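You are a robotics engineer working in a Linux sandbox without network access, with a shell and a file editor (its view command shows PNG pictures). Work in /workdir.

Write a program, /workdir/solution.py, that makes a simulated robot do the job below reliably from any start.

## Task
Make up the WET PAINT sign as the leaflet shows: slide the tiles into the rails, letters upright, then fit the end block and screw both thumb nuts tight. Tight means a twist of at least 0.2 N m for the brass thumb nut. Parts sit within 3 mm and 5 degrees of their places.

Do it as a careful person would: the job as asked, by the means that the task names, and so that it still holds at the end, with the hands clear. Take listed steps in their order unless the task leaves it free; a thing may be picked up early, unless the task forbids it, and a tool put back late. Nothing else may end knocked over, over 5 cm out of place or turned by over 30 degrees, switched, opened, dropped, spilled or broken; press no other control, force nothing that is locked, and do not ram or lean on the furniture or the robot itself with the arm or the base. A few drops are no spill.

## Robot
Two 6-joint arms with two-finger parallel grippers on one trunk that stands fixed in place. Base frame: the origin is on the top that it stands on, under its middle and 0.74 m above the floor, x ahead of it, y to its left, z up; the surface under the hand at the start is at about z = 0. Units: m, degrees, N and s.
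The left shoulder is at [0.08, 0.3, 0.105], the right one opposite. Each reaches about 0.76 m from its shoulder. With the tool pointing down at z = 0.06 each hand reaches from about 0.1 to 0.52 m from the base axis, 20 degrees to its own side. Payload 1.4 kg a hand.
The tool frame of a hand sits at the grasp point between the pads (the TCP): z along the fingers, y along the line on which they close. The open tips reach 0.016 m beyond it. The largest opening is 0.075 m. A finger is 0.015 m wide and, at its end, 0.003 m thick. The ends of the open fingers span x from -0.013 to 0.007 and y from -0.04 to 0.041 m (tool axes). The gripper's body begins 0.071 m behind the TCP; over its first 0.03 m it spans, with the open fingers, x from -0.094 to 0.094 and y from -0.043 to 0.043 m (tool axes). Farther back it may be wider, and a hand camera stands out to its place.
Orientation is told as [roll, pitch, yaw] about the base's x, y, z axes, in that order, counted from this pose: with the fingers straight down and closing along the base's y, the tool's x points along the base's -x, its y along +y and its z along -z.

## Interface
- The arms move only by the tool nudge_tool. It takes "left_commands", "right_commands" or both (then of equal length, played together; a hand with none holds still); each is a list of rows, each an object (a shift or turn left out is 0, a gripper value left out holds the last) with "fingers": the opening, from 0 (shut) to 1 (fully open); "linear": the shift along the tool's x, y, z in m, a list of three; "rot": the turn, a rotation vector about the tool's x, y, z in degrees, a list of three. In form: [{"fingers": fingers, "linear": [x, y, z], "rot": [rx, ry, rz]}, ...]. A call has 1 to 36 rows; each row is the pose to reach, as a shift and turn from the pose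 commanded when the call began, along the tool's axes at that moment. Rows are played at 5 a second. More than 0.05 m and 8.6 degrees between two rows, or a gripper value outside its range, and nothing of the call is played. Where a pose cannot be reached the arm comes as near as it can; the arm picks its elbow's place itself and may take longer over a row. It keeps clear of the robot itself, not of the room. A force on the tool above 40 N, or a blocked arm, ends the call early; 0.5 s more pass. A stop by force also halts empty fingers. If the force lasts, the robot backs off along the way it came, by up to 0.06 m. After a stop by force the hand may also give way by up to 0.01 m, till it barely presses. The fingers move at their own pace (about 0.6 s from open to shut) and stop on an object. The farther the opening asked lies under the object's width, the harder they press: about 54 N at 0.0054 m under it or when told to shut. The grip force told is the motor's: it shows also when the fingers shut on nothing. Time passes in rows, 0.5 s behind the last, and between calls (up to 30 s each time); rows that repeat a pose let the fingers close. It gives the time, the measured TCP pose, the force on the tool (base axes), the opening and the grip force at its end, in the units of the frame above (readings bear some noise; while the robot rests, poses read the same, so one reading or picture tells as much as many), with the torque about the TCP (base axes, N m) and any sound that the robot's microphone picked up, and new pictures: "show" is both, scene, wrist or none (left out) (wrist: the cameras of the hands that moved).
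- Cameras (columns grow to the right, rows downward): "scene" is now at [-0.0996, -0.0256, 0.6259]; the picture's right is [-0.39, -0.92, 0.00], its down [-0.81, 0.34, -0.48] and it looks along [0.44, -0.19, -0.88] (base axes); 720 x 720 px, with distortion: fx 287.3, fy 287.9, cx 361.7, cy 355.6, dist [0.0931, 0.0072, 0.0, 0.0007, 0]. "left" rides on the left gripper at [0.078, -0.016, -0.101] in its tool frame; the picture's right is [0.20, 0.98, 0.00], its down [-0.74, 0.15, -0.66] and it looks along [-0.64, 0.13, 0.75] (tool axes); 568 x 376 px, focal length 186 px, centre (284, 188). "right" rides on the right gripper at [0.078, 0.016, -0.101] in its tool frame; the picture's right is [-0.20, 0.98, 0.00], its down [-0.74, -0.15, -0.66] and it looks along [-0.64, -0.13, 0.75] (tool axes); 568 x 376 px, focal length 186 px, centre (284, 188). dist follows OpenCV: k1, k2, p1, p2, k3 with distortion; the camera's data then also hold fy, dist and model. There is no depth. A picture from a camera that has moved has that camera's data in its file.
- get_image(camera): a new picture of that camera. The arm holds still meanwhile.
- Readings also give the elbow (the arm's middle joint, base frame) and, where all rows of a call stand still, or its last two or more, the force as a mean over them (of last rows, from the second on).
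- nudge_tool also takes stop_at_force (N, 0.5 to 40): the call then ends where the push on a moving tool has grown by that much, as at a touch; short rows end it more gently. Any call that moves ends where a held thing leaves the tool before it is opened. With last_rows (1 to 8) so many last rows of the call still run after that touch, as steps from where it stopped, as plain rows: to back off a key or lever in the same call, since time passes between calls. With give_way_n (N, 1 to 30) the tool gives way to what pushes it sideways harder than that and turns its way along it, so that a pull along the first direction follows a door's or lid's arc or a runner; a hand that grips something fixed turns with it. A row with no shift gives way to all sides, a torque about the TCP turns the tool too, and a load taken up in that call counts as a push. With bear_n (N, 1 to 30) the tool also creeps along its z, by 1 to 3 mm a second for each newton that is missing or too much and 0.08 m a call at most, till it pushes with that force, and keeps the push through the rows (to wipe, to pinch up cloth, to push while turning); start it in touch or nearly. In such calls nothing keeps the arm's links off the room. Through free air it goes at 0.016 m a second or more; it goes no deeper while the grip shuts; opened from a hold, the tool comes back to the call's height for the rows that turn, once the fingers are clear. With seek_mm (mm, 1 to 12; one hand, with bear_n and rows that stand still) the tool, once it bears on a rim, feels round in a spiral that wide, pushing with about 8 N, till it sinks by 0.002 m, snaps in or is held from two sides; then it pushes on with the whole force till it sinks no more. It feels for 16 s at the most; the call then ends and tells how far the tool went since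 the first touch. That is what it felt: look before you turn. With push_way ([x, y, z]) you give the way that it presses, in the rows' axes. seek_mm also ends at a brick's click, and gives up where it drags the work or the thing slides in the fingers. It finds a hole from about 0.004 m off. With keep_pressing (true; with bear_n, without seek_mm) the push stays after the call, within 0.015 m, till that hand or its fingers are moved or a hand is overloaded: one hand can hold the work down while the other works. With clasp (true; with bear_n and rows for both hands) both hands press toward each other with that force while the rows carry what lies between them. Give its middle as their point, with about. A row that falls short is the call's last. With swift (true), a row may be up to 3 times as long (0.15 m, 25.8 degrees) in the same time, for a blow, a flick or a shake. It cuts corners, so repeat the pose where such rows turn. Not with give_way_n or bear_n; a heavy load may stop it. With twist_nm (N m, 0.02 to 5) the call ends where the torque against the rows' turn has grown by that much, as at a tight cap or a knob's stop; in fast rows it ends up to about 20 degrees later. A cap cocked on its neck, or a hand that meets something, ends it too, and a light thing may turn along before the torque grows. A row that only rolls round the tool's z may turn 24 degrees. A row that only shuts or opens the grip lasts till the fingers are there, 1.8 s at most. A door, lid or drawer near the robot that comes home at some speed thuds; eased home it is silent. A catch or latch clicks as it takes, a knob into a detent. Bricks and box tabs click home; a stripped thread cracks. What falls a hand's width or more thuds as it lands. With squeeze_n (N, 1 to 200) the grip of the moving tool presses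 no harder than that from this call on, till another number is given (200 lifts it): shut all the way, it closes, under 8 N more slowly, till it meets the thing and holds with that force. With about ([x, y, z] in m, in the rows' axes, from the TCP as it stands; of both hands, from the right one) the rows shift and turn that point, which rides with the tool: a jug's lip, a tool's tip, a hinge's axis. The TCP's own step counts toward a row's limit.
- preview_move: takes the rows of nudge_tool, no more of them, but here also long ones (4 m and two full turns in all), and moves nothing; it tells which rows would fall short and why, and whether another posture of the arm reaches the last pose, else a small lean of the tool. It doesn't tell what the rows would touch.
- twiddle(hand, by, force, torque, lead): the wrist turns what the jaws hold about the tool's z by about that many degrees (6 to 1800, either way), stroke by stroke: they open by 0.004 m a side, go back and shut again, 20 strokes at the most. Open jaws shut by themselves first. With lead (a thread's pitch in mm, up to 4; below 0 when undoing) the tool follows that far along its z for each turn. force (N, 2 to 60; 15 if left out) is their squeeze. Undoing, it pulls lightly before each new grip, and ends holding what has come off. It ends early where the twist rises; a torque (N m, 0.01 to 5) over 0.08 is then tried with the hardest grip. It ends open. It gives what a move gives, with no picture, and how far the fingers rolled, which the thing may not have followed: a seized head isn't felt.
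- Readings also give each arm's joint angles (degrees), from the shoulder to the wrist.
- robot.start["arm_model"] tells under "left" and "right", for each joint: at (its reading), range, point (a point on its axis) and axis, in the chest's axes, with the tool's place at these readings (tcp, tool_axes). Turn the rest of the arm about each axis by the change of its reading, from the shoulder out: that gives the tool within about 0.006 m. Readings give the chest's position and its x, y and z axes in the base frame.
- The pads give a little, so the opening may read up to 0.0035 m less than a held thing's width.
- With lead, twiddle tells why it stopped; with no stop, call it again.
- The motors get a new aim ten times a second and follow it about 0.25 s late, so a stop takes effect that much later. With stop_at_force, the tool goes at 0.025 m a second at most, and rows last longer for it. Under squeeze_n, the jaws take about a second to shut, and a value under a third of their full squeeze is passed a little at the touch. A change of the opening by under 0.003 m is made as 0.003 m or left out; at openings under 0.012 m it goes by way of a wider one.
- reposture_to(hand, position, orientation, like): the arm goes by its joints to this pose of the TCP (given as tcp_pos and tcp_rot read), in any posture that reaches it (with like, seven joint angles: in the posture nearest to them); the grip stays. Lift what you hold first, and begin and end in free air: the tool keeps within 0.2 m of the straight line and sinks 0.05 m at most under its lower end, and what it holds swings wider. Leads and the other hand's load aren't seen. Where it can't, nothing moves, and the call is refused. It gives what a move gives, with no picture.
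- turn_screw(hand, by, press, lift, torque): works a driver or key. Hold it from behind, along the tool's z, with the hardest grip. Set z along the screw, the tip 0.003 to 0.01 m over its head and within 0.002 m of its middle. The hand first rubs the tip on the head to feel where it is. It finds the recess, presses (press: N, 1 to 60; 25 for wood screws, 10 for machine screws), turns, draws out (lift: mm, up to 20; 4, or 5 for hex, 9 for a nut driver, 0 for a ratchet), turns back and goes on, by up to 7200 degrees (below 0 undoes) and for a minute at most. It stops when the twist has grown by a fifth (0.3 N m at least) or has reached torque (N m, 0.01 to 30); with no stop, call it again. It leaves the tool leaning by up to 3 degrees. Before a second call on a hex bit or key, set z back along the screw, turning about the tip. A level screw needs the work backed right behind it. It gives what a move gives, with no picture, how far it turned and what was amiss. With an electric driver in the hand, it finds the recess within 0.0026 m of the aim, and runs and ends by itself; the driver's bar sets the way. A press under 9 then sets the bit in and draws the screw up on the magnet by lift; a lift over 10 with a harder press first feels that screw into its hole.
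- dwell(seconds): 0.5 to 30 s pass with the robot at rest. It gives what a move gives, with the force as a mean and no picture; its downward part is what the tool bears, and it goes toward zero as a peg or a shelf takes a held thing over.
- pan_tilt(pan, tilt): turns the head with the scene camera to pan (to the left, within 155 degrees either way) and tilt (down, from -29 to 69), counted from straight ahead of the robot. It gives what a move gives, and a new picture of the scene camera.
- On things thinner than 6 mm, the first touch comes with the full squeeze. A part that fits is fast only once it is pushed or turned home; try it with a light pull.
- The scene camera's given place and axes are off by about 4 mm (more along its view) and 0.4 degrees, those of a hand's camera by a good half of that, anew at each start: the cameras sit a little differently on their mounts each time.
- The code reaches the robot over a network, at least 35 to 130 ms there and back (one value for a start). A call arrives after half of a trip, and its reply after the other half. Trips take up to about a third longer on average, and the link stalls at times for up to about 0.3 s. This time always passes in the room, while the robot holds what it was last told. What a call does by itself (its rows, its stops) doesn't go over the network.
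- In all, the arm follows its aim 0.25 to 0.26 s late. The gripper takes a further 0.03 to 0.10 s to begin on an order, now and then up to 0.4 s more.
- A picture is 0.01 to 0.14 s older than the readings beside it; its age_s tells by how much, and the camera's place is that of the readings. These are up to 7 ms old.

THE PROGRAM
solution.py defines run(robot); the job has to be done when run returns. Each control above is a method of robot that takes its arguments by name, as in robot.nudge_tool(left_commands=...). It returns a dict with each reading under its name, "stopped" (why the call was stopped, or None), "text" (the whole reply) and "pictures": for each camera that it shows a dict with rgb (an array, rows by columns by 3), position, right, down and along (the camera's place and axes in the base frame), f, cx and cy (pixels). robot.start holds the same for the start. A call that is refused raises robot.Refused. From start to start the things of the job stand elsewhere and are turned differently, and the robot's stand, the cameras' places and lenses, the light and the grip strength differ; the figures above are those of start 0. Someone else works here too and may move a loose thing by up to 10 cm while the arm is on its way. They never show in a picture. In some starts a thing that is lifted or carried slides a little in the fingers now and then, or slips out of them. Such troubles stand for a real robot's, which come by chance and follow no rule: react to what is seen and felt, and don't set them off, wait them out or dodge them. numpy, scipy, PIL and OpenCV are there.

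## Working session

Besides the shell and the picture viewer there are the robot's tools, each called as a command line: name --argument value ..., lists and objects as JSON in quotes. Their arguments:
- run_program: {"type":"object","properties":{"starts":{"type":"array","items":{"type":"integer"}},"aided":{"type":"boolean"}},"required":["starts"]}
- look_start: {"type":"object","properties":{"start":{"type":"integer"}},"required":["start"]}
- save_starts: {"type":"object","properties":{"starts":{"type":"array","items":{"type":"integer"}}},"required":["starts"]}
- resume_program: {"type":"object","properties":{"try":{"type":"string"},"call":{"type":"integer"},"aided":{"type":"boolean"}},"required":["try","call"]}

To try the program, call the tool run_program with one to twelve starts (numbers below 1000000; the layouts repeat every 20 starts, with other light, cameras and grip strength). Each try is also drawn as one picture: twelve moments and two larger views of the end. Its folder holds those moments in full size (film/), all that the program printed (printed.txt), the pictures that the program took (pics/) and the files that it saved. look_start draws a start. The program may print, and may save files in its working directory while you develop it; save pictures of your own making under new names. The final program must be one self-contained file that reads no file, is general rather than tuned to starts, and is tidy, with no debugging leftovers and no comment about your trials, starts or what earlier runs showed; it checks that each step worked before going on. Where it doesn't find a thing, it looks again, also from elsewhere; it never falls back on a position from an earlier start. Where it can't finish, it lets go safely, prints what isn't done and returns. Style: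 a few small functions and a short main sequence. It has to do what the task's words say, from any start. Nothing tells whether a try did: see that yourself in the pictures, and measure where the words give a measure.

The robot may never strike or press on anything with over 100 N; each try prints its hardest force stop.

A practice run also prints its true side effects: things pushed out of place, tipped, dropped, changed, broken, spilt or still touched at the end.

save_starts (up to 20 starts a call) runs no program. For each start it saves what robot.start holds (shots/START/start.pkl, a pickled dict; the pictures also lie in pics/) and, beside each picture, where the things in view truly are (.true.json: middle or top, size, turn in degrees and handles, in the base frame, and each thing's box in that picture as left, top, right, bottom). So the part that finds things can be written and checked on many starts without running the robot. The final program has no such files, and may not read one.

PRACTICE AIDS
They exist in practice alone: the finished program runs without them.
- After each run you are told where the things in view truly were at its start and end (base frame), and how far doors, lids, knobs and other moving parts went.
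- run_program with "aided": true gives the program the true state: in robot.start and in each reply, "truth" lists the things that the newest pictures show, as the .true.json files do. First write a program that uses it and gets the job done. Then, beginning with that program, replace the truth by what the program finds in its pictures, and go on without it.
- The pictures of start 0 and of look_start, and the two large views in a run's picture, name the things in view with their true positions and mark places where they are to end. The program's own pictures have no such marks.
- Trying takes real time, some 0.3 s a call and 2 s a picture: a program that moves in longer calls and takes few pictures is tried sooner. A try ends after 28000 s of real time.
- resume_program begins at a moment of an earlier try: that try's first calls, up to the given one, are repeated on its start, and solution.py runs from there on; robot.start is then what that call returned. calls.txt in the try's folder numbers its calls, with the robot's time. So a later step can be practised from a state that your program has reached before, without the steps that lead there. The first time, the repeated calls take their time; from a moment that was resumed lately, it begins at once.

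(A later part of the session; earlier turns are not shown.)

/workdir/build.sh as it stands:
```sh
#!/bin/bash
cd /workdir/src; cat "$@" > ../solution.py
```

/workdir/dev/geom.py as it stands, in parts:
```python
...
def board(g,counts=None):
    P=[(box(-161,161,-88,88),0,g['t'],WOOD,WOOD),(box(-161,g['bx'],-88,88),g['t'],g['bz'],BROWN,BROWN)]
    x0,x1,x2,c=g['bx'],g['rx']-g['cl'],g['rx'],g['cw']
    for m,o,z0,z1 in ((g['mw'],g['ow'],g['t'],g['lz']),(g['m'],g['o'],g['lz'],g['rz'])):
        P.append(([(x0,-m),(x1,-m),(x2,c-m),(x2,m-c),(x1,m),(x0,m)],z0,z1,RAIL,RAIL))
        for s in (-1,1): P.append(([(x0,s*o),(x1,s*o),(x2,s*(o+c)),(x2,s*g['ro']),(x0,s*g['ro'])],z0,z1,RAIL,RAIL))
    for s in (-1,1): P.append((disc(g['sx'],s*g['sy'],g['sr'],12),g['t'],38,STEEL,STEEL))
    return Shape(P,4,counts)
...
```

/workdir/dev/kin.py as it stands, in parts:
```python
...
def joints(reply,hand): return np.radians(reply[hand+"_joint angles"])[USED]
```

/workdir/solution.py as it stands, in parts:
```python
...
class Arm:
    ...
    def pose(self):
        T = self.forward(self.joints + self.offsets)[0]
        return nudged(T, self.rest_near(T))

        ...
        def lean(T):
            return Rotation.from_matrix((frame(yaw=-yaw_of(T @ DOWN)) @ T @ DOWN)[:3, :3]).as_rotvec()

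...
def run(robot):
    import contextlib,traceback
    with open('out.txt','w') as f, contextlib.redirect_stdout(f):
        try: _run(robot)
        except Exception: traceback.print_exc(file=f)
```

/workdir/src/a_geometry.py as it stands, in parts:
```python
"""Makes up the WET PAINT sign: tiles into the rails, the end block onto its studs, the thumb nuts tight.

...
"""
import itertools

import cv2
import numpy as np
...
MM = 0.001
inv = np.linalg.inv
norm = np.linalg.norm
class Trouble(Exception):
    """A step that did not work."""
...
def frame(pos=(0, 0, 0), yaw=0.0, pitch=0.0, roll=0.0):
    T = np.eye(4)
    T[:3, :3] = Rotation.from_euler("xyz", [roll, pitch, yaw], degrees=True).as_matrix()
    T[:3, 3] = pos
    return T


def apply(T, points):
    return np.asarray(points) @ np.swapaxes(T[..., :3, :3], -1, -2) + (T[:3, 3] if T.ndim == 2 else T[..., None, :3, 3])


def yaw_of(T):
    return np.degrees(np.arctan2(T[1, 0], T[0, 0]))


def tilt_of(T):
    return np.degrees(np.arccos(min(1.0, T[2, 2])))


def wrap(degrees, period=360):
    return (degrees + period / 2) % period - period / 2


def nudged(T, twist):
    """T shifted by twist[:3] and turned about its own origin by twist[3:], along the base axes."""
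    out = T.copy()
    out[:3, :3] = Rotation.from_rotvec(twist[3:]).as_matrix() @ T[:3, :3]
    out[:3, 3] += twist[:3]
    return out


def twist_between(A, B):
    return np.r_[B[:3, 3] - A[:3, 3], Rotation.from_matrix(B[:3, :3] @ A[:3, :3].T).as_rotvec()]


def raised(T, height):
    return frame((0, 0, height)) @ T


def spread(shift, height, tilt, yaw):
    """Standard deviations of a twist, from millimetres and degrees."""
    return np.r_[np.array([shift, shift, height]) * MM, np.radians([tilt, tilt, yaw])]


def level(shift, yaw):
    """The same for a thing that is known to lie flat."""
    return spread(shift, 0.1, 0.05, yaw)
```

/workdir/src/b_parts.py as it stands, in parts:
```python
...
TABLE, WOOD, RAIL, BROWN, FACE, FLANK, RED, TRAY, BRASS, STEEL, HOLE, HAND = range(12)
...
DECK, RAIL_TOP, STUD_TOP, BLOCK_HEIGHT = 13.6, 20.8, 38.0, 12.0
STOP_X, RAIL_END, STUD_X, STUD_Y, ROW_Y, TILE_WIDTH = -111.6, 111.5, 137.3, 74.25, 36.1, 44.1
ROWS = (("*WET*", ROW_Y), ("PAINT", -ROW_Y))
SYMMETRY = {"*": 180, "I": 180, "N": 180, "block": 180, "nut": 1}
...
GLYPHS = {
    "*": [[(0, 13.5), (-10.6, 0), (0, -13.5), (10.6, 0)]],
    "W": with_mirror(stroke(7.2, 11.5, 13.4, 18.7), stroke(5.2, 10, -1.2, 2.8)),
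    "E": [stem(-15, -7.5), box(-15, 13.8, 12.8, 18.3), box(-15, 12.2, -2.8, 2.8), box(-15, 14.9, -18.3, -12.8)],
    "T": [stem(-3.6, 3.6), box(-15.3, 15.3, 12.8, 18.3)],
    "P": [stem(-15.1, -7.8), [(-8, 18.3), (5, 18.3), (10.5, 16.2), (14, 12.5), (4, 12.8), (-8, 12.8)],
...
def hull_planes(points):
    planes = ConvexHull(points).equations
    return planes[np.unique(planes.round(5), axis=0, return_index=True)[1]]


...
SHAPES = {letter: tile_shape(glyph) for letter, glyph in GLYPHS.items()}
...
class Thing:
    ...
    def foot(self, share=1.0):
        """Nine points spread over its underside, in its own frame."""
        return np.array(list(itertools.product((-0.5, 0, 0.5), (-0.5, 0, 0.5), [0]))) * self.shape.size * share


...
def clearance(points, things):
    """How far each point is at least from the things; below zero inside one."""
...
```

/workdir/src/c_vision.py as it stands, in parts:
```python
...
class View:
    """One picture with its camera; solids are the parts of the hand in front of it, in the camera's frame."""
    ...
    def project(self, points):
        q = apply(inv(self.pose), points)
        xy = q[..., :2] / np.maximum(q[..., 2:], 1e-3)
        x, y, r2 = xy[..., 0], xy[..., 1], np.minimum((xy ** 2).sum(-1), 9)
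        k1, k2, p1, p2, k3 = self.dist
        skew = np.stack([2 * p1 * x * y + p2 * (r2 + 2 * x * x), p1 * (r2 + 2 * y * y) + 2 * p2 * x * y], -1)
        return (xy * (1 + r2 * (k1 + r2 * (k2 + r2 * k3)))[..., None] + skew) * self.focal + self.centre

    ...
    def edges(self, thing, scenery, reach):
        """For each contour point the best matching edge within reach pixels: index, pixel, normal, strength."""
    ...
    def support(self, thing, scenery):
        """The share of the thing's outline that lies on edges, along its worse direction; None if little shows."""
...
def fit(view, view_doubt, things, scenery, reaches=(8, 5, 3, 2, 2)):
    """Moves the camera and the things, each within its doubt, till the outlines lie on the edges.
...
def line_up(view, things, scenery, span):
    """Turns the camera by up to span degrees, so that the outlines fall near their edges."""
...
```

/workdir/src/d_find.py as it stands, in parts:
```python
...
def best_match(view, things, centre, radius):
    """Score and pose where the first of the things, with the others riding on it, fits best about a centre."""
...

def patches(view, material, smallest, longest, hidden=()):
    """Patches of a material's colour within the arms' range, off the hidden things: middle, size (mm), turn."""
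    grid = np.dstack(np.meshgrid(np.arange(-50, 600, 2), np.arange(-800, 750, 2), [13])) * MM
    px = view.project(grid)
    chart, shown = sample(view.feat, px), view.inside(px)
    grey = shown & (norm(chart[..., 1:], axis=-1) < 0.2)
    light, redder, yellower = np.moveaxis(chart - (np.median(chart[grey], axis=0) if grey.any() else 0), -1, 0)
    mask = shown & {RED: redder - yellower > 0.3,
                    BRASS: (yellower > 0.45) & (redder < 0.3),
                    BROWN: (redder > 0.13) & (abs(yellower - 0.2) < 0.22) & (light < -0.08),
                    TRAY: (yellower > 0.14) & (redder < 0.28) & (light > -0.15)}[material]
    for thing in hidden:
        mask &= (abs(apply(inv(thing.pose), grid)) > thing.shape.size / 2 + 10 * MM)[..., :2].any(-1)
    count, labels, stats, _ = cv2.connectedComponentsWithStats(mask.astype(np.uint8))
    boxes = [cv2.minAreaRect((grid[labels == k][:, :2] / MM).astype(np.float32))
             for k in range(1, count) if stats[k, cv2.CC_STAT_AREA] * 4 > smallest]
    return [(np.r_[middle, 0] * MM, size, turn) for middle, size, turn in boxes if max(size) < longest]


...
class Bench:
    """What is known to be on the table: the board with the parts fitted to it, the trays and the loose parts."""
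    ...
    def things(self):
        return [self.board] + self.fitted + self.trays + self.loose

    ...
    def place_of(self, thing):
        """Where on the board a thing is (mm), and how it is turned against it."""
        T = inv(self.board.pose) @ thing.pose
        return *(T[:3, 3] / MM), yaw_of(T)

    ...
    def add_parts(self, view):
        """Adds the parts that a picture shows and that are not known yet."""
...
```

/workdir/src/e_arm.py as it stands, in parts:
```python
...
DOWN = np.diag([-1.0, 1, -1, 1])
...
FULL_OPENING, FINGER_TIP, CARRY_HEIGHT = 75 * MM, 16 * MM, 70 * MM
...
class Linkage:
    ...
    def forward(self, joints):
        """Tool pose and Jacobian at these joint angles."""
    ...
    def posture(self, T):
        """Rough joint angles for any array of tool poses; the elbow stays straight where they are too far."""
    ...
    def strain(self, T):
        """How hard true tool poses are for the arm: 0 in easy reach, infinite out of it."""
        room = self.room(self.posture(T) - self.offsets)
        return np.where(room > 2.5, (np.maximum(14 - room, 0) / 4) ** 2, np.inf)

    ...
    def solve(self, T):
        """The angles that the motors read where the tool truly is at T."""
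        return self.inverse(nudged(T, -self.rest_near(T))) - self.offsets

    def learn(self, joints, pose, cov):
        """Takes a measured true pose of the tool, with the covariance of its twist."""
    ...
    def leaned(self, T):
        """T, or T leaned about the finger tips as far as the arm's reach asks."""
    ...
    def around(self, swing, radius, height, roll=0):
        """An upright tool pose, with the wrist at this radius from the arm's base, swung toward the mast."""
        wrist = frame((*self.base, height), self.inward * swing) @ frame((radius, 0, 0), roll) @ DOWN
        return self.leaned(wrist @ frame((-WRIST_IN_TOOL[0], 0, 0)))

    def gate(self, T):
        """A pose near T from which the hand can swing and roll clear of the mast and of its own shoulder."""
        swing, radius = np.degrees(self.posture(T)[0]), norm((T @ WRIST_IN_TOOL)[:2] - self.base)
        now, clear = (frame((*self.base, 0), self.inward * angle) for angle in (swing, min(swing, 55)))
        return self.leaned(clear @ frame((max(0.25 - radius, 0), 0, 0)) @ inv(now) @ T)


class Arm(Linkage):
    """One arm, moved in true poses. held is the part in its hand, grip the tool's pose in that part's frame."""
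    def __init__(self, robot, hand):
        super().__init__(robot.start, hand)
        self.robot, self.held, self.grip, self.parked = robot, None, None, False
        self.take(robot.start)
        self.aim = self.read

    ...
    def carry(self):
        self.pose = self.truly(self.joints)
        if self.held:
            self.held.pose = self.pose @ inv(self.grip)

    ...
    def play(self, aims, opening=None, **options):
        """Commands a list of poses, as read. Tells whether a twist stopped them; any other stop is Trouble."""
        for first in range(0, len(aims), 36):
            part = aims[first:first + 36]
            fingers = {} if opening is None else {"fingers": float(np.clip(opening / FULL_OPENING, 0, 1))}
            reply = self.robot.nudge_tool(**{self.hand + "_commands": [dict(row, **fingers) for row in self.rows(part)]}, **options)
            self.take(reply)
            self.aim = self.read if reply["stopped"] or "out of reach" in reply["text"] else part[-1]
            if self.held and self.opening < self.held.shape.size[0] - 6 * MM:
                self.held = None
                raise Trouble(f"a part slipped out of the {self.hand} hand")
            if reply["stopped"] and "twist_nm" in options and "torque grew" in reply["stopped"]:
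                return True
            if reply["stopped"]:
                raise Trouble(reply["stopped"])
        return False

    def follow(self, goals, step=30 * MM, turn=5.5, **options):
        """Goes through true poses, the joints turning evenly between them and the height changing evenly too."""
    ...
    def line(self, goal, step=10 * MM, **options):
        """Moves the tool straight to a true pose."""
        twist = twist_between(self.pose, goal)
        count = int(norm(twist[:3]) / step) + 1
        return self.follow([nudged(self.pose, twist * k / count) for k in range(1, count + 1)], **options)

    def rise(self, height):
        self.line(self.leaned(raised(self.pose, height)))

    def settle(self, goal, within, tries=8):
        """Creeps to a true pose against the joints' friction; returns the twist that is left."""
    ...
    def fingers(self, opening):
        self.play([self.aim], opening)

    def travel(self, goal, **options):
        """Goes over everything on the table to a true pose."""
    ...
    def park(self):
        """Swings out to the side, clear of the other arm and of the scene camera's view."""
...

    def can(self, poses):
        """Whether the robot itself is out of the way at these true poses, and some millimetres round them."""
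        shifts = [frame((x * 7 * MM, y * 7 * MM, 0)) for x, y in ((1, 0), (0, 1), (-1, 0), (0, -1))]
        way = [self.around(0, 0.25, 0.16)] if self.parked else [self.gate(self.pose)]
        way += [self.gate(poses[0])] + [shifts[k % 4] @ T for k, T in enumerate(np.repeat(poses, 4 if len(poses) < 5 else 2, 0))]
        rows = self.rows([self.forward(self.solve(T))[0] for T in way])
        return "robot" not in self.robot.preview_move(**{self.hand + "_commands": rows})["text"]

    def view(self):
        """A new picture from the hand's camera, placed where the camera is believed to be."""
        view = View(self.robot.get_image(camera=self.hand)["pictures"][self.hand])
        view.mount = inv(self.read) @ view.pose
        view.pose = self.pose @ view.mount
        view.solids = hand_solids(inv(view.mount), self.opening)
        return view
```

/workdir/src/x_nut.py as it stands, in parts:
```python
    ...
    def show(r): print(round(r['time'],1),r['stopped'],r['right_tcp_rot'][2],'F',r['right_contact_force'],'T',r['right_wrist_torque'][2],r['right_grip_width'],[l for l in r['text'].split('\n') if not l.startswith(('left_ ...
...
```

```bash
cd /workdir && python3 - <<'EOF'
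p='src/e_arm.py'; s=open(p).read()
a=s.index("    def can("); b=s.index("    def view(")
s=s[:a]+'''    def can(self, poses):
        """Whether the robot itself is out of the way at these true poses, and some millimetres round them."""
        swings = np.linspace(min(np.degrees(self.joints[0]), 55), min(np.degrees(self.posture(poses[0])[0]), 55), 4)
        way = [self.around(swing, 0.3, 0.1) for swing in swings] + [self.gate(poses[0])]
        shifts = itertools.cycle(frame((x * 6 * MM, y * 6 * MM, 0)) for x, y in ((1, 0), (0, 1), (-1, 0), (0, -1)))
        tested = [next(shifts) @ T for T in np.repeat(poses, 4 if len(poses) < 5 else 3, 0)]
        rows = self.rows([self.forward(self.solve(T))[0] for T in way + tested])
        text = self.robot.preview_move(**{self.hand + "_commands": rows})["text"]
        return all(int(row) <= len(way) for row in re.findall(r"\\d+", text.split("(")[0]))

'''+s[b:]
open(p,'w').write(s)
p='src/a_geometry.py'; s=open(p).read()
s=s.replace("import itertools\n","import itertools\nimport re\n")
open(p,'w').write(s)
EOF
cat > src/f_plan.py <<'EOF'


# ---------------------------------------------------------------- choosing hand, grip and way

LEANS = (0, 8, -8, 16, -16, 24, -24, 32, -32)
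RELAY_COST = 8


def grips_of(turns, above):
    """Tool poses in a part's frame, the finger tips this far (mm) above its foot, and the cost of their lean."""
    choices = list(itertools.product(turns, LEANS))
    grips = [frame((0, 0, above * MM), turn, lean) @ frame((0, 0, FINGER_TIP)) @ DOWN for turn, lean in choices]
    return np.array(grips), np.array([(lean / 8) ** 2 for _, lean in choices])


def across(grip):
    """Whether a grip closes along the part's x."""
    return abs(grip[..., 0, 1]) > 0.7


def opening_for(part, grip):
    return part.shape.size[0 if across(grip) else 1] + (12 if part.kind == "nut" else 8) * MM


def crowding(part, grip, things):
    """The cost of bringing the open fingers close to other things."""
    half = opening_for(part, grip) / 2 / MM
    points = [(x, side * (half + y), z) for z, wide, thick in ((16, 2, 3), (8, 6, 5), (-10, 9, 9))
              for x in (-wide, wide) for y in (0, thick) for side in (-1, 1)]
    gap = clearance(apply(part.pose @ grip, np.array(points) * MM), [t for t in things if t is not part]).min()
    return max(3 - gap / MM, 0) ** 2


def strains(arms, sites, grips):
    """The worst strain along each site's poses, by arm, site and grip."""
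    return np.array([arm.strain(sites[:, :, None] @ grips).max(1) for arm in arms])


def free_spots(part, things):
    """Places on the bare table between the arms with room for the part and the fingers: from above, then down."""
    spots = np.array([frame((x, y, 0), yaw) for x in np.arange(0.14, 0.43, 0.02) for y in np.arange(-0.24, 0.25, 0.02)
                      for yaw in range(0, 360, 30)])
    outline = apply(spots, part.foot(1.1) + (0, 0, 2 * MM))
    spots = spots[clearance(outline, [t for t in things if t is not part]).min(1) > 20 * MM]
    return np.stack([raised(spots, 20 * MM), spots, spots], 1)


def easiest(arms, costs, sites, grips, source=None):
    """The cheapest arm, site and grip that keep clear of the robot itself; the other arm is parked for it."""
    known = {}

    def can(arm, poses):
        key = arm.hand, np.rint(poses / MM).astype(int).tobytes()
        if key not in known:
            known[key] = arm.can(poses)
        return known[key]

    while np.isfinite(costs.min()) and len(known) < 150:
        a, site, grip = np.unravel_index(costs.argmin(), costs.shape)
        arms[1 - a].park()
        if source is not None and not can(arms[a], source @ grips[grip]):
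            costs[a, :, grip] = np.inf
        elif not can(arms[a], sites[site] @ grips[grip]):
            costs[a, site, grip] = np.inf
        else:
            return arms[a], site, grips[grip]
    raise Trouble("no hand reaches the place")


def plan_move(arms, things, part, places, chance):
    """Arm and grip that take a part to one of the places, or else to a spot on the table from which a hand can.

    Returns the arm, the grip, and the index of the place or the pose of the spot. chance varies the choice.
    """
    turns = {"nut": range(0, 360, 30), "block": (90, 270)}.get(part.kind, range(0, 360, 90))
    grips, leans = grips_of(turns, 4.5 if part.kind in GLYPHS else 5.5)
    fitting = across(grips) | (part.kind == "nut")
    source = np.array([raised(part.pose, 15 * MM), part.pose])
    take = strains(arms, source[None], grips) + leans + [crowding(part, grip, things) for grip in grips]
    take += np.where(fitting, 0, 3) + chance(take.shape)
    put = strains(arms, places, grips) + np.where(fitting, 0, np.inf)
    sites = places
    if (take + put).min() > 1:
        spots = free_spots(part, things)
        there = strains(arms, spots, grips)
        onward = (there + put.min(1, keepdims=True) + leans).min((0, 2))
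        sites, put = np.concatenate([places, spots]), np.concatenate([put, there + onward[:, None] + RELAY_COST], 1)
    arm, site, grip = easiest(arms, take + put, sites, grips, source)
    return arm, grip, (site if site < len(places) else sites[site, 1])
EOF
cat > src/g_steps.py <<'EOF'


# ---------------------------------------------------------------- seeing and handling

class Hands:
    """Looks for parts, picks them up and passes them on."""

    def __init__(self, robot):
        self.robot, self.bench = robot, Bench()
        self.arms = [Arm(robot, "left"), Arm(robot, "right")]
        self.setbacks, self.random = 0, np.random.default_rng(0)

    def chance(self, shape):
        """Extra costs that make a repeated attempt differ from the one before."""
        return self.random.random(shape) * 2 * self.setbacks

    def survey(self):
        for arm in self.arms:
            arm.park()
        self.bench.survey(View(self.robot.pan_tilt(pan=(0, -20, 20)[self.setbacks % 3], tilt=62)["pictures"]["scene"]))

    def find(self, kind):
        """The loose part of this kind that is nearest to the board's open end; searches the table if none is known."""
        sweeps = [(arm, swing, roll) for arm in self.arms[::-1] for swing, roll in ((0, -90), (-40, 90), (-40, -90), (30, 90), (0, 0))]
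        while not (found := [part for part in self.bench.loose if part.kind == kind]):
            if not sweeps:
                raise Trouble(f"no {kind} part is to be found")
            arm, swing, roll = sweeps.pop(0)
            self.arms[1 - self.arms.index(arm)].park()
            arm.travel(arm.around(swing, 0.25, 0.15, roll), opening=FULL_OPENING)
            self.bench.add_parts(self.look(arm))
        return min(found, key=lambda part: norm(part.pose[:3, 3] - self.bench.seat(STUD_X, 0, 0)[:3, 3]))

    def look(self, arm, wanted=None):
        """Measures the hand, what it holds and the things round it against each other; wanted has to show."""
        view = arm.view()
        near = [thing for thing in self.bench.things if thing is not arm.held
                and norm(thing.pose[:2, 3] - view.pose[:2, 3]) < 0.25 + thing.shape.size.max() / 2]
        if arm.held:
            self.check_grip(arm, view, near)
        before, doubt = {mover: mover.pose for mover in [view] + near}, arm.doubt(arm.joints) * [2, 2, 2, 1, 1, 1]
        for effort in range(3):
            if effort == 1 or effort == 0 and np.degrees(doubt[3:]).max() > 1.5:
                line_up(view, near, near, 10)
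            if effort == 2 and wanted in self.bench.loose:
                wanted.pose = like(before[wanted], best_match(view, [wanted], before[wanted][:3, 3], 30 * MM)[1], wanted.kind)
            cov = fit(view, doubt * (1 + effort), near, near)
            shown = [thing for thing in near if (view.support(thing, near) or 0) > LEAST_SUPPORT[thing.kind]]
            if wanted in shown or wanted is None and shown:
                break
            for mover in near + ([] if shown and effort else [view]):
                mover.pose = before[mover]
        else:
            if wanted:
                raise Trouble(f"the {wanted.kind} is not where it was")
            return view
        arm.learn(arm.joints, view.pose @ inv(view.mount), cov[:6, :6])
        arm.carry()
        for thing in near:
            if thing in shown:
                thing.doubt = np.minimum(thing.doubt, spread(1.5, 1.5, 2, 1))
            else:
                thing.pose = before[thing]
        return view

    def check_grip(self, arm, view, scenery):
        """Measures how the held part sits in the fingers."""
        part = arm.held
        for doubt, reaches in ((2, (5, 3, 2, 2)), (6, (14, 10, 7, 5, 3, 2, 2))):
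            arm.carry()
            part.doubt = spread(doubt, doubt, doubt, doubt)
            fit(view, np.full(6, 1e-6), [part], scenery + [part], reaches)
            if (view.support(part, scenery + [part]) or 0) > LEAST_SUPPORT[part.kind]:
                arm.grip = inv(part.pose) @ arm.pose
                corners = np.array(list(itertools.product((-0.53, 0.53), (-0.52, 0.52), (0, 1)))) * part.shape.size
                view.solids.append((hull_planes(apply(inv(view.pose) @ part.pose, corners)), HAND, HAND))
                return
        arm.carry()
        raise Trouble(f"the {part.kind} sits badly in the hand")

    def pick(self, arm, part, grip):
        opening = opening_for(part, grip)
        unsure = np.degrees(arm.doubt(arm.joints)[3:]).max() > 1.5
        for height in (70, 35) if unsure else (35,):
            arm.travel(arm.leaned(raised(part.pose @ grip, height * MM)), opening=opening)
            self.look(arm, part)
        arm.line(raised(part.pose @ grip, 15 * MM))
        self.look(arm, part)
        arm.settle(raised(part.pose @ grip, 12 * MM), spread(1.2, 2, 1, 1))
        arm.line(part.pose @ grip, 6 * MM)
        if arm.settle(part.pose @ grip, spread(1.2, 1, 1, 1), 4)[2] < -3 * MM:
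            raise Trouble(f"the fingers do not get down beside the {part.kind}")
        arm.fingers(0)
        if not part.shape.size[0] - 4 * MM < arm.opening < opening - 4 * MM:
            raise Trouble(f"the fingers missed the {part.kind}")
        arm.held, arm.grip, arm.came_from = part, inv(part.pose) @ arm.pose, part.pose
        arm.rise(15 * MM)

    def set_down(self, arm, spot):
        part = arm.held
        arm.travel(arm.leaned(raised(spot @ arm.grip, 20 * MM)))
        self.look(arm)
        arm.line(raised(spot @ arm.grip, -2 * MM), 4 * MM)
        if part.pose[2, 3] > spot[2, 3] + 6 * MM:
            raise Trouble(f"something is in the way of the {part.kind}")
        part.pose, part.doubt = frame((*part.pose[:2, 3], spot[2, 3]), yaw_of(part.pose)), level(6, 3)
        self.let_go(arm)

    def let_go(self, arm):
        arm.held = None
        arm.fingers(arm.opening + 8 * MM)
        arm.rise(25 * MM)

    def fetch(self, part, places):
        """Gets a part into a hand that can take it to one of the places, given in the board's frame.

        Returns the arm, the grip that was planned and the place.
        """
        for _ in range(3):
            arm, grip, goal = plan_move(self.arms, self.bench.things, part, self.bench.board.pose @ places, self.chance)
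            self.pick(arm, part, grip)
            if np.ndim(goal) == 0:
                return arm, grip, places[goal]
            self.set_down(arm, goal)
        raise Trouble(f"the {part.kind} cannot be brought to the board")

    def free_hands(self):
        """Puts back what a hand holds and lifts the hands clear."""
        for arm in self.arms:
            if arm.held:
                with contextlib.suppress(Trouble):
                    arm.rise(15 * MM)
                    self.set_down(arm, arm.came_from)
            if arm.held:
                with contextlib.suppress(Trouble):
                    arm.line(raised(arm.pose, arm.came_from[2, 3] - arm.held.pose[2, 3]), 4 * MM)
            if not arm.parked:
                with contextlib.suppress(Trouble):
                    self.let_go(arm)

    def persist(self, name, step, *args):
        """Does a step; after a mishap it frees the hands, finds everything anew and tries again."""
        for self.setbacks in range(7):
            try:
                if self.setbacks:
                    self.free_hands()
                    self.survey()
                return step(*args)
            except (Trouble, self.robot.Refused) as mishap:
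                print(f"{name}: {mishap}")
        raise Trouble(name)


# ---------------------------------------------------------------- the steps of the leaflet

APRON_X, ENTERED_X, FINGER_GAP = 137, 77, 7
PITCH, NUT_CAUGHT = 1.0, STUD_TOP - 6


def on_board(*places):
    """Poses in the board's frame, from x, y, z (mm) and turn."""
    return np.array([frame(np.array(place[:3]) * MM, *place[3:]) for place in places])


def home_x(index):
    return STOP_X + (index + 0.5) * TILE_WIDTH


class SignMaker(Hands):
    def row(self, y):
        return [part for part in self.bench.fitted if part.kind in GLYPHS and abs(self.bench.place_of(part)[1] - y) < 10]

    def shove_row(self, tiles, y, x):
        """Notes that the last of the tiles in a rail has pushed the others on, and how roughly that is known."""
        for tile in tiles[::-1]:
            x = min(x, self.bench.place_of(tile)[0])
            tile.pose, tile.doubt = self.bench.seat(x, y, DECK), level(4, 2)
            x -= TILE_WIDTH

    def mount(self, part):
        self.bench.loose.remove(part)
        self.bench.fitted.append(part)

    def fit_tile(self, letter, y, index):
        """Slides a tile into its rail, far enough to leave room for the next."""
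        tile, row = self.find(letter), self.row(y)
        end = max(ENTERED_X, home_x(index) + FINGER_GAP)
        x, side, _, turn = self.bench.place_of(tile)
        if abs(side - y) < 5 and abs(wrap(turn, SYMMETRY.get(letter, 360))) < 10 and 0 < x < APRON_X - 5:
            arm = self.push(row + [tile], y, end)
        else:
            arm, grip, _ = self.fetch(tile, on_board((APRON_X, y, DECK + 15), (APRON_X, y, DECK), (end, y, DECK))[None])
            self.slide(arm, grip, y, end)
            self.shove_row(row, y, end + 3 - TILE_WIDTH - FINGER_GAP)
            self.shove_row([tile], y, end + 3)
        self.look(arm, tile)
        x, side, _, turn = self.bench.place_of(tile)
        if x > end + 9 or abs(side - y) > 2.5 or abs(turn) > 5:
            raise Trouble("the tile is not in its rail")
        self.mount(tile)

    def slide(self, arm, grip, y, end):
        """Lays the held tile before the rail and slides it in between the loosened fingers."""
        seat = self.bench.seat
        arm.travel(arm.leaned(seat(APRON_X, y, DECK + 30) @ arm.grip))
        self.look(arm, self.bench.board)
        arm.line(seat(APRON_X, y, DECK + 5) @ arm.grip)
        self.look(arm, self.bench.board)
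        if (abs(arm.settle(seat(APRON_X, y, DECK + 0.5) @ arm.grip, spread(0.9, 1, 1, 1))) > spread(2.5, 2.5, 4, 4)).any():
            raise Trouble("the tile does not come to lie before its rail")
        arm.held = None
        arm.fingers((TILE_WIDTH + 3.5) * MM)
        arm.line(seat(end, y, DECK + 0.5) @ grip, 6 * MM)
        arm.rise(25 * MM)

    def push(self, tiles, y, x):
        """Pushes the last of the tiles along its rail to x with shut fingers; returns the arm."""
        start, end = self.bench.place_of(tiles[-1])[0] + TILE_WIDTH / 2 + 14, x + TILE_WIDTH / 2 + 2
        way = on_board((start, y, DECK + 20), (start, y, DECK), (end, y, DECK))
        grips, leans = grips_of((90, 270), 5)
        sites = (self.bench.board.pose @ way)[None]
        costs = strains(self.arms, sites, grips) + leans + [[[arm.parked]] for arm in self.arms]
        arm, _, grip = easiest(self.arms, costs, sites, grips)
        arm.travel(self.bench.board.pose @ way[0] @ grip, opening=0)
        self.look(arm, self.bench.board)
        arm.line(self.bench.board.pose @ way[1] @ grip)
        arm.settle(self.bench.board.pose @ way[1] @ grip, spread(1.5, 1, 1.5, 1.5), 4)
        arm.line(self.bench.board.pose @ way[2] @ grip, 4 * MM)
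        arm.line(self.bench.seat(end + 10, y, DECK + 25) @ grip)
        self.shove_row(tiles, y, x)
        return arm

    def pack_row(self, y):
        """Pushes a full row up to the fixed block."""
        row = self.row(y)
        for more in range(3):
            arm = self.push(row, y, home_x(len(row) - 1) - 1.5 * more)
            self.shove_row(row, y, home_x(len(row) - 1))
            for index, tile in enumerate(row):
                tile.pose = self.bench.seat(home_x(index), y, DECK)
            self.look(arm, row[-1])
            if self.bench.place_of(row[-1])[0] < home_x(len(row) - 1) + 1.3:
                return
        raise Trouble("the row does not go home")

    def onto_stud(self, arm, place, within):
        """Centres the held part over the stud tips and lowers it 5 mm onto them; place is in the board's frame."""
        def goal(height):
            return raised(self.bench.board.pose @ place, height * MM) @ arm.grip

        arm.travel(arm.leaned(goal(12)))
        self.look(arm, self.bench.board)
        arm.line(goal(3))
        for _ in range(2):
            self.look(arm, self.bench.board)
            arm.settle(goal(1.5), within, 12)
        arm.settle(goal(-5), within, 5)

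    def fit_block(self):
        block, seat = self.find("block"), self.bench.seat
        places = np.array([on_board(*[(STUD_X, 0, z, turn) for z in (STUD_TOP, STUD_TOP + 5, DECK)]) for turn in (0, 180)])
        arm, _, place = self.fetch(block, places)
        for _ in range(4):
            self.onto_stud(arm, place[0], spread(0.35, 1, 0.7, 0.2))
            if self.bench.place_of(block)[2] < STUD_TOP - 3:
                break
        else:
            raise Trouble("the block does not go onto the studs")
        arm.line(raised(self.bench.board.pose @ place[2], 3 * MM) @ arm.grip, 3 * MM)
        self.let_go(arm)
        block.pose, block.doubt = self.bench.board.pose @ place[2], spread(0.5, 3, 1, 0.3)
        self.look(arm, block)
        if self.bench.place_of(block)[2] > DECK + 2.5:
            raise Trouble("the block is not down")
        block.pose, block.doubt = self.bench.board.pose @ place[2], level(0.5, 0.3)
        self.mount(block)

    def start_nut(self, y):
        """Sets a nut on its stud and turns it till the thread catches."""
        nut = self.find("nut")
        places = np.array([on_board(*[(STUD_X, y, STUD_TOP + 3, turn - k) for k in (0, 35, 70)]) for turn in range(0, 360, 30)])
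        arm, _, place = self.fetch(nut, places)
        top = raised(place[0], -3 * MM)
        for _ in range(4):
            self.onto_stud(arm, top, spread(0.4, 1, 1, 2))
            arm.follow([raised(self.bench.board.pose @ top, -8 * MM) @ frame(yaw=-turn) @ arm.grip for turn in range(10, 71, 10)])
            self.look(arm, self.bench.board)
            if self.bench.place_of(nut)[2] < NUT_CAUGHT + 2:
                break
        else:
            raise Trouble("the nut does not catch")
        self.let_go(arm)
        nut.pose, nut.doubt = self.bench.seat(STUD_X, y, NUT_CAUGHT), spread(0.5, 2, 0.05, 0.05)
        self.look(arm, nut)
        self.mount(nut)

    def plan_strokes(self, y):
        """The arm, the grip and the turns of the longest easy stroke round a stud."""
        arcs = [np.linspace(start, start - span, 7) for span in (198, 160, 120, 80, 50) for start in range(0, 360, 15)]
        sites = self.bench.board.pose @ np.array([on_board((STUD_X, y, STUD_TOP + 10, arc[0]), *[(STUD_X, y, NUT_CAUGHT - 3, turn) for turn in arc])
                                                  for arc in arcs])
        grips, leans = grips_of([0], 5.5)
        costs = strains(self.arms, sites, grips) + leans + [[(200 - np.ptp(arc)) / 12] for arc in arcs]
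        arm, site, grip = easiest(self.arms, costs + self.chance(costs.shape) + [[[arm.parked]] for arm in self.arms], sites, grips)
        return arm, grip, arcs[site]

    def tighten(self, y):
        """Screws a nut down stroke by stroke, till the wrist feels that it is tight."""
        nut = min((part for part in self.bench.fitted if part.kind == "nut"), key=lambda part: abs(self.bench.place_of(part)[1] - y))
        arm, grip, arc = self.plan_strokes(y)
        height, friction = self.bench.place_of(nut)[2], [0.12]

        def stroke(turns):
            return [self.bench.seat(STUD_X, y, height) @ frame(yaw=turn) @ grip for turn in turns]

        arm.travel(raised(stroke(arc)[0], 18 * MM), opening=42 * MM)
        for _ in range(int(3600 / np.ptp(arc))):
            nut.pose, nut.doubt = self.bench.seat(STUD_X, y, height), spread(0.5, 1, 0.05, 0.05)
            self.look(arm, self.bench.board)
            arm.line(stroke(arc)[0])
            arm.settle(stroke(arc)[0], spread(1.2, 1.2, 1.5, 3), 4)
            arm.fingers(0)
            if abs(arm.opening - nut.shape.size[0]) > 4 * MM:
                raise Trouble("the fingers missed the nut")
            if not arm.follow(stroke(arc[1:]), turn=6, twist_nm=0.22):
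                friction.append(arm.twist)
            elif self.wring(arm) - np.median(friction) > TIGHT:
                break
            turned = arc[0] - yaw_of(inv(self.bench.board.pose) @ arm.pose @ inv(grip))
            height = max(height - PITCH * (wrap(turned - 100) + 100) / 360, DECK + BLOCK_HEIGHT)
            arm.fingers(42 * MM)
            arm.follow(stroke([turn for turn in arc[::-1] if arc[0] - turn <= wrap(turned - 100) + 110]), turn=6)
        else:
            raise Trouble("the nut does not get tight")
        self.let_go(arm)
        nut.pose, nut.doubt = self.bench.seat(STUD_X, y, DECK + BLOCK_HEIGHT), spread(0.5, 2, 0.05, 0.05)
        self.look(arm, nut)
        if self.bench.place_of(nut)[2] > DECK + BLOCK_HEIGHT + 2.5:
            raise Trouble("the nut is tight but not down")

    def wring(self, arm):
        """Turns the gripped nut on in small steps; returns the highest twist that the wrist felt."""
        most = 0
        for _ in range(14):
            arm.play([nudged(arm.aim, np.radians([0, 0, 0, 0, 0, -3]))] * 4)
            most = max(most, arm.twist)
            if most > 0.5:
                break
        return most


def run(robot):
    maker = SignMaker(robot)
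    try:
        maker.persist("finding the parts", maker.survey)
        for word, y in ROWS:
            for index, letter in enumerate(word):
                maker.persist(f"tile {index + 1} of {word}", maker.fit_tile, letter, y, index)
            maker.persist(f"pushing {word} home", maker.pack_row, y)
        maker.persist("the end block", maker.fit_block)
        for y in (STUD_Y, -STUD_Y):
            maker.persist("setting a nut on", maker.start_nut, y)
            maker.persist("tightening a nut", maker.tighten, y)
        print("The sign is made up.")
    except Trouble as step:
        print(f"Not done: {step} and what follows it.")
    maker.free_hands()
    for arm in maker.arms:
        with contextlib.suppress(Trouble):
            arm.park()
EOF
python3 - <<'EOF'
p='/workdir/src/a_geometry.py'; s=open(p).read()
s=s.replace("import itertools\n","import contextlib\nimport itertools\n")
open(p,'w').write(s)
p='/workdir/src/g_steps.py'; s=open(p).read()
s=s.replace("PITCH, NUT_CAUGHT = 1.0, STUD_TOP - 6","PITCH, NUT_CAUGHT, TIGHT = 1.0, STUD_TOP - 6, 0.26")
s=s.replace("class Hands:","""LEAST_SUPPORT = dict.fromkeys(SHAPES, 0.55) | {"block": 0.4, "nut": 0.45}


class Hands:""")
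open(p,'w').write(s)
p='/workdir/src/e_arm.py'; s=open(p).read()
s=s.replace("self.robot, self.held, self.grip, self.parked = robot, None, None, False","self.robot, self.parked = robot, False\n        self.held = self.grip = self.came_from = None")
open(p,'w').write(s)
p='/workdir/src/d_find.py'; s=open(p).read()
s=s.replace("def patches(",'''def like(old, pose, kind):
    """The pose, or its look-alike for a symmetric part that is turned most like the old one."""
    turn = yaw_of(old) - yaw_of(pose)
    return pose @ frame(yaw=turn - wrap(turn, SYMMETRY.get(kind, 360)))


def patches(''')
open(p,'w').write(s)
EOF
cat > src/z_debug.py <<'EOF'


# ---- development only
import pickle, traceback, time as _time
np.set_printoptions(precision=1,suppress=True,linewidth=220)
_N=[0]; _T=[0,None]; _OUT=[]
def fmt(t): return np.r_[t[:3]*1000,np.degrees(t[3:])]
def overlay(view,things,scenery,sc=2):
    im=cv2.resize(view.rgb[:,:,::-1].astype(np.uint8),None,fx=sc,fy=sc,interpolation=cv2.INTER_CUBIC)
    for t in things:
        idx,tg,n,st=view.edges(t,scenery,2); px=view.project(apply(t.pose,t.shape.points[idx])); off=((tg-px)*n).sum(1)
        for p,o,s in zip(px,off,st):
            x,y=((p+.5)*sc-.5).round().astype(int); im[y:y+2,x:x+2]=(0,255,0) if abs(o)<1.2 and s>.15 else (255,0,255)
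    return im
class _Robot:
    def __init__(s,r): s._r=r; s.start=r.start; s.Refused=r.Refused; s.calls=0
    def __getattr__(s,name):
        def call(**k):
            r=getattr(s._r,name)(**k); s.calls+=1; _T[0]=r.get('time',_T[0]); _T[1]=r.get('truth',_T[1]); _T[2:]=[s.calls]
            if name=='nudge_tool' and (r['stopped'] or 'out of reach' in r['text']): print('   !! call',s.calls,[l[:260] for l in r['text'].split('\n') if 'stopped' in l or 'out of reach' in l])
            snd=[l for l in r['text'].split('\n') if 'sound' in l or 'heard' in l or 'thud' in l or 'crack' in l]
            if snd: print('   !! sound',s.calls,snd)
            return r
        return call
_view=Arm.view
def _v(self):
    self.last_view=_view(self); return self.last_view
Arm.view=_v
_look=Hands.look
def _l(self,arm,wanted=None):
    p0=arm.pose; g0=arm.grip; _N[0]+=1; ok='FAIL'
    try:
        r=_look(self,arm,wanted); ok=''; return r
    finally:
        v=arm.last_view; near=[t for t in self.bench.things if t is not arm.held]
        sup=[(t,v.support(t,near)) for t in near]
        im=overlay(v,near,near); h=''
        if arm.held:
            v.solids=v.solids[:3]; h=' held %s %.2f'%(fmt(twist_between(inv(g0),inv(arm.grip))),v.support(arm.held,near+[arm.held]) or 0)
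            im2=overlay(v,[arm.held],near+[arm.held]); m=(im2[...,1]==255)&(im2[...,0]==0)|(im2[...,1]==0)&(im2[...,0]==255); im[m]=im2[m]
        print(' L%d c%d %s %s%s'%(_N[0],_T[2],arm.hand[0],ok,fmt(twist_between(p0,arm.pose))),' '.join('%s%s:%.2f'%('>'*(t is wanted),t.kind,s) for t,s in sup if s is not None and (t is wanted or s<.55 and t.kind!='tray'))+h)
        cv2.imwrite('o%03d.jpg'%_N[0],im,[1,80])
Hands.look=_l
_pm=plan_move
def plan_move(arms,things,part,places,chance):
    c=_T[2]; arm,grip,goal=_pm(arms,things,part,places,chance)
    print(' plan',part.kind,(part.pose[:3,3]*1000).round(),arm.hand,'turn %.0f lean %.0f'%(yaw_of(grip@DOWN),tilt_of(grip@DOWN)),goal if np.ndim(goal)==0 else 'relay %s %.0f'%((goal[:2,3]*1000).round(),yaw_of(goal)),'calls',_T[2]-c)
    return arm,grip,goal
_ps=Hands.persist
def _p(self,name,step,*a):
    print('==',name,'t=%.0f call %s'%(_T[0],_T[2:]))
    r=_ps(self,name,step,*a)
    if self.bench.fitted: t=self.bench.fitted[-1]; print('  placed',t.kind,np.array(self.bench.place_of(t)))
    return r
Hands.persist=_p
_sv=Bench.survey
def _s(self,view):
    _N[0]+=1
    try: _sv(self,view)
    finally:
        print(' S%d'%_N[0],' '.join('%s%s:%.2f'%(t.kind,(t.pose[:3,3]*1000).round().astype(int).tolist() if t.kind in('board','nut','block') or t.doubt[2]>MM else '',view.support(t,self.things) or 0) for t in self.things))
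        cv2.imwrite('o%03d.jpg'%_N[0],overlay(view,self.things,self.things)[240:1000],[1,85])
Bench.survey=_s
_wr=SignMaker.wring
def _w(self,arm):
    m=_wr(self,arm); print('  wring %.2f'%m); return m
SignMaker.wring=_w
_st=Arm.settle
def _se(self,goal,within,tries=8):
    c=_T[2]; m=_st(self,goal,within,tries)
    if (abs(m)>within).any(): print('   settle left',fmt(m),_T[2]-c)
    return m
Arm.settle=_se
_run=run
def run(robot):
    with open('out.txt','w') as f, contextlib.redirect_stdout(f):
        t0=_time.time(); _T[2:]=[0]
        try: _run(_Robot(robot))
        except Exception: traceback.print_exc(file=f)
        print('END t=%.0f calls %d real %.0f'%(_T[0],_T[2],_time.time()-t0))
EOF
cat > mk.sh <<'EOF'
#!/bin/bash
cd /workdir; ./build.sh a_geometry.py b_parts.py c_vision.py d_find.py e_arm.py f_plan.py g_steps.py "$@"; python3 -m py_compile solution.py && wc -l solution.py
EOF
chmod +x mk.sh; ./mk.sh z_debug.py
```

```text
1257 solution.py
```

run_program --starts '[33]' --aided true

```text
start 33: the program ran to its end; ended at 838 s after 482 calls; force stops 0; side effects: none; picture: runs/015_start33/film.png
truly, at the start (base frame, m): railed sign board middle [0.352, -0.094, 0.019], turned -88.0 degrees; diamond tile middle [0.452, 0.188, 0.011], turned -92.0 degrees; letter w tile middle [0.449, -0.359, 0.011], turned -98.0 degrees; letter e tile middle [0.369, 0.281, 0.011], turned -92.0 degrees; letter t tile middle [0.28, 0.194, 0.011], turned -92.0 degrees; diamond tile middle [0.353, -0.421, 0.011], turned -98.0 degrees; letter p tile middle [0.283, 0.284, 0.011], turned -92.0 degrees; letter a tile middle [0.439, -0.433, 0.011], turned -98.0 degrees; letter i tile middle [0.455, 0.278, 0.011], turned -92.0 degrees;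 letter n tile middle [0.366, 0.191, 0.011], turned -92.0 degrees; letter t tile middle [0.364, -0.347, 0.011], turned -98.0 degrees; end block middle [0.372, -0.502, 0.01], turned -98.0 degrees; brass thumb nut middle [0.191, -0.237, 0.007], turned 44.0 degrees; brass thumb nut middle [0.264, -0.411, 0.011], turned 82.0 degrees; tile tray middle [0.368, 0.236, 0.007], turned -92.0 degrees; end block tray middle [0.353, -0.424, 0.007], turned -98.0 degrees
truly, at the end (base frame, m): railed sign board middle [0.313, -0.063, 0.019], turned -99.0 degrees; diamond tile middle [0.335, -0.156, 0.021], turned -99.0 degrees; letter w tile middle [0.356, -0.026, 0.021], turned -99.0 degrees; letter e tile middle [0.349, -0.069, 0.021], turned -99.0 degrees; letter t tile middle [0.263, -0.145, 0.021], turned -99.0 degrees; diamond tile middle [0.363, 0.018, 0.021], turned -99.0 degrees; letter p tile middle [0.292, 0.029, 0.021], turned -99.0 degrees; letter a tile middle [0.285, -0.014, 0.021], turned -99.0 degrees; letter i tile middle [0.278, -0.058, 0.021], turned -99.0 degrees; letter n tile middle [0.271, -0.101, 0.021], turned -99.0 degrees; letter t tile middle [0.342, -0.113, 0.021], turned -99.0 degrees; end block middle [0.292, -0.198, 0.02], turned -100.0 degrees; brass thumb nut middle [0.184, -0.215, 0.007], turned 41.0 degrees; brass thumb nut middle [0.264, -0.411, 0.011], turned 82.0 degrees; orange t-shirt middle [0.297, -0.74, 0.035], its own corners (two of the hem, then the upper outer ends) [[0.216, -0.735, 0.002], [0.292, -0.717, 0.001], [0.313, -0.838, 0.001], [0.236, -0.667, 0.003]], the middle of its top edge [0.389, -0.793, 0.002], 17% lying open; end block tray middle [0.353, -0.424, 0.007], turned -98.0 degrees
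```

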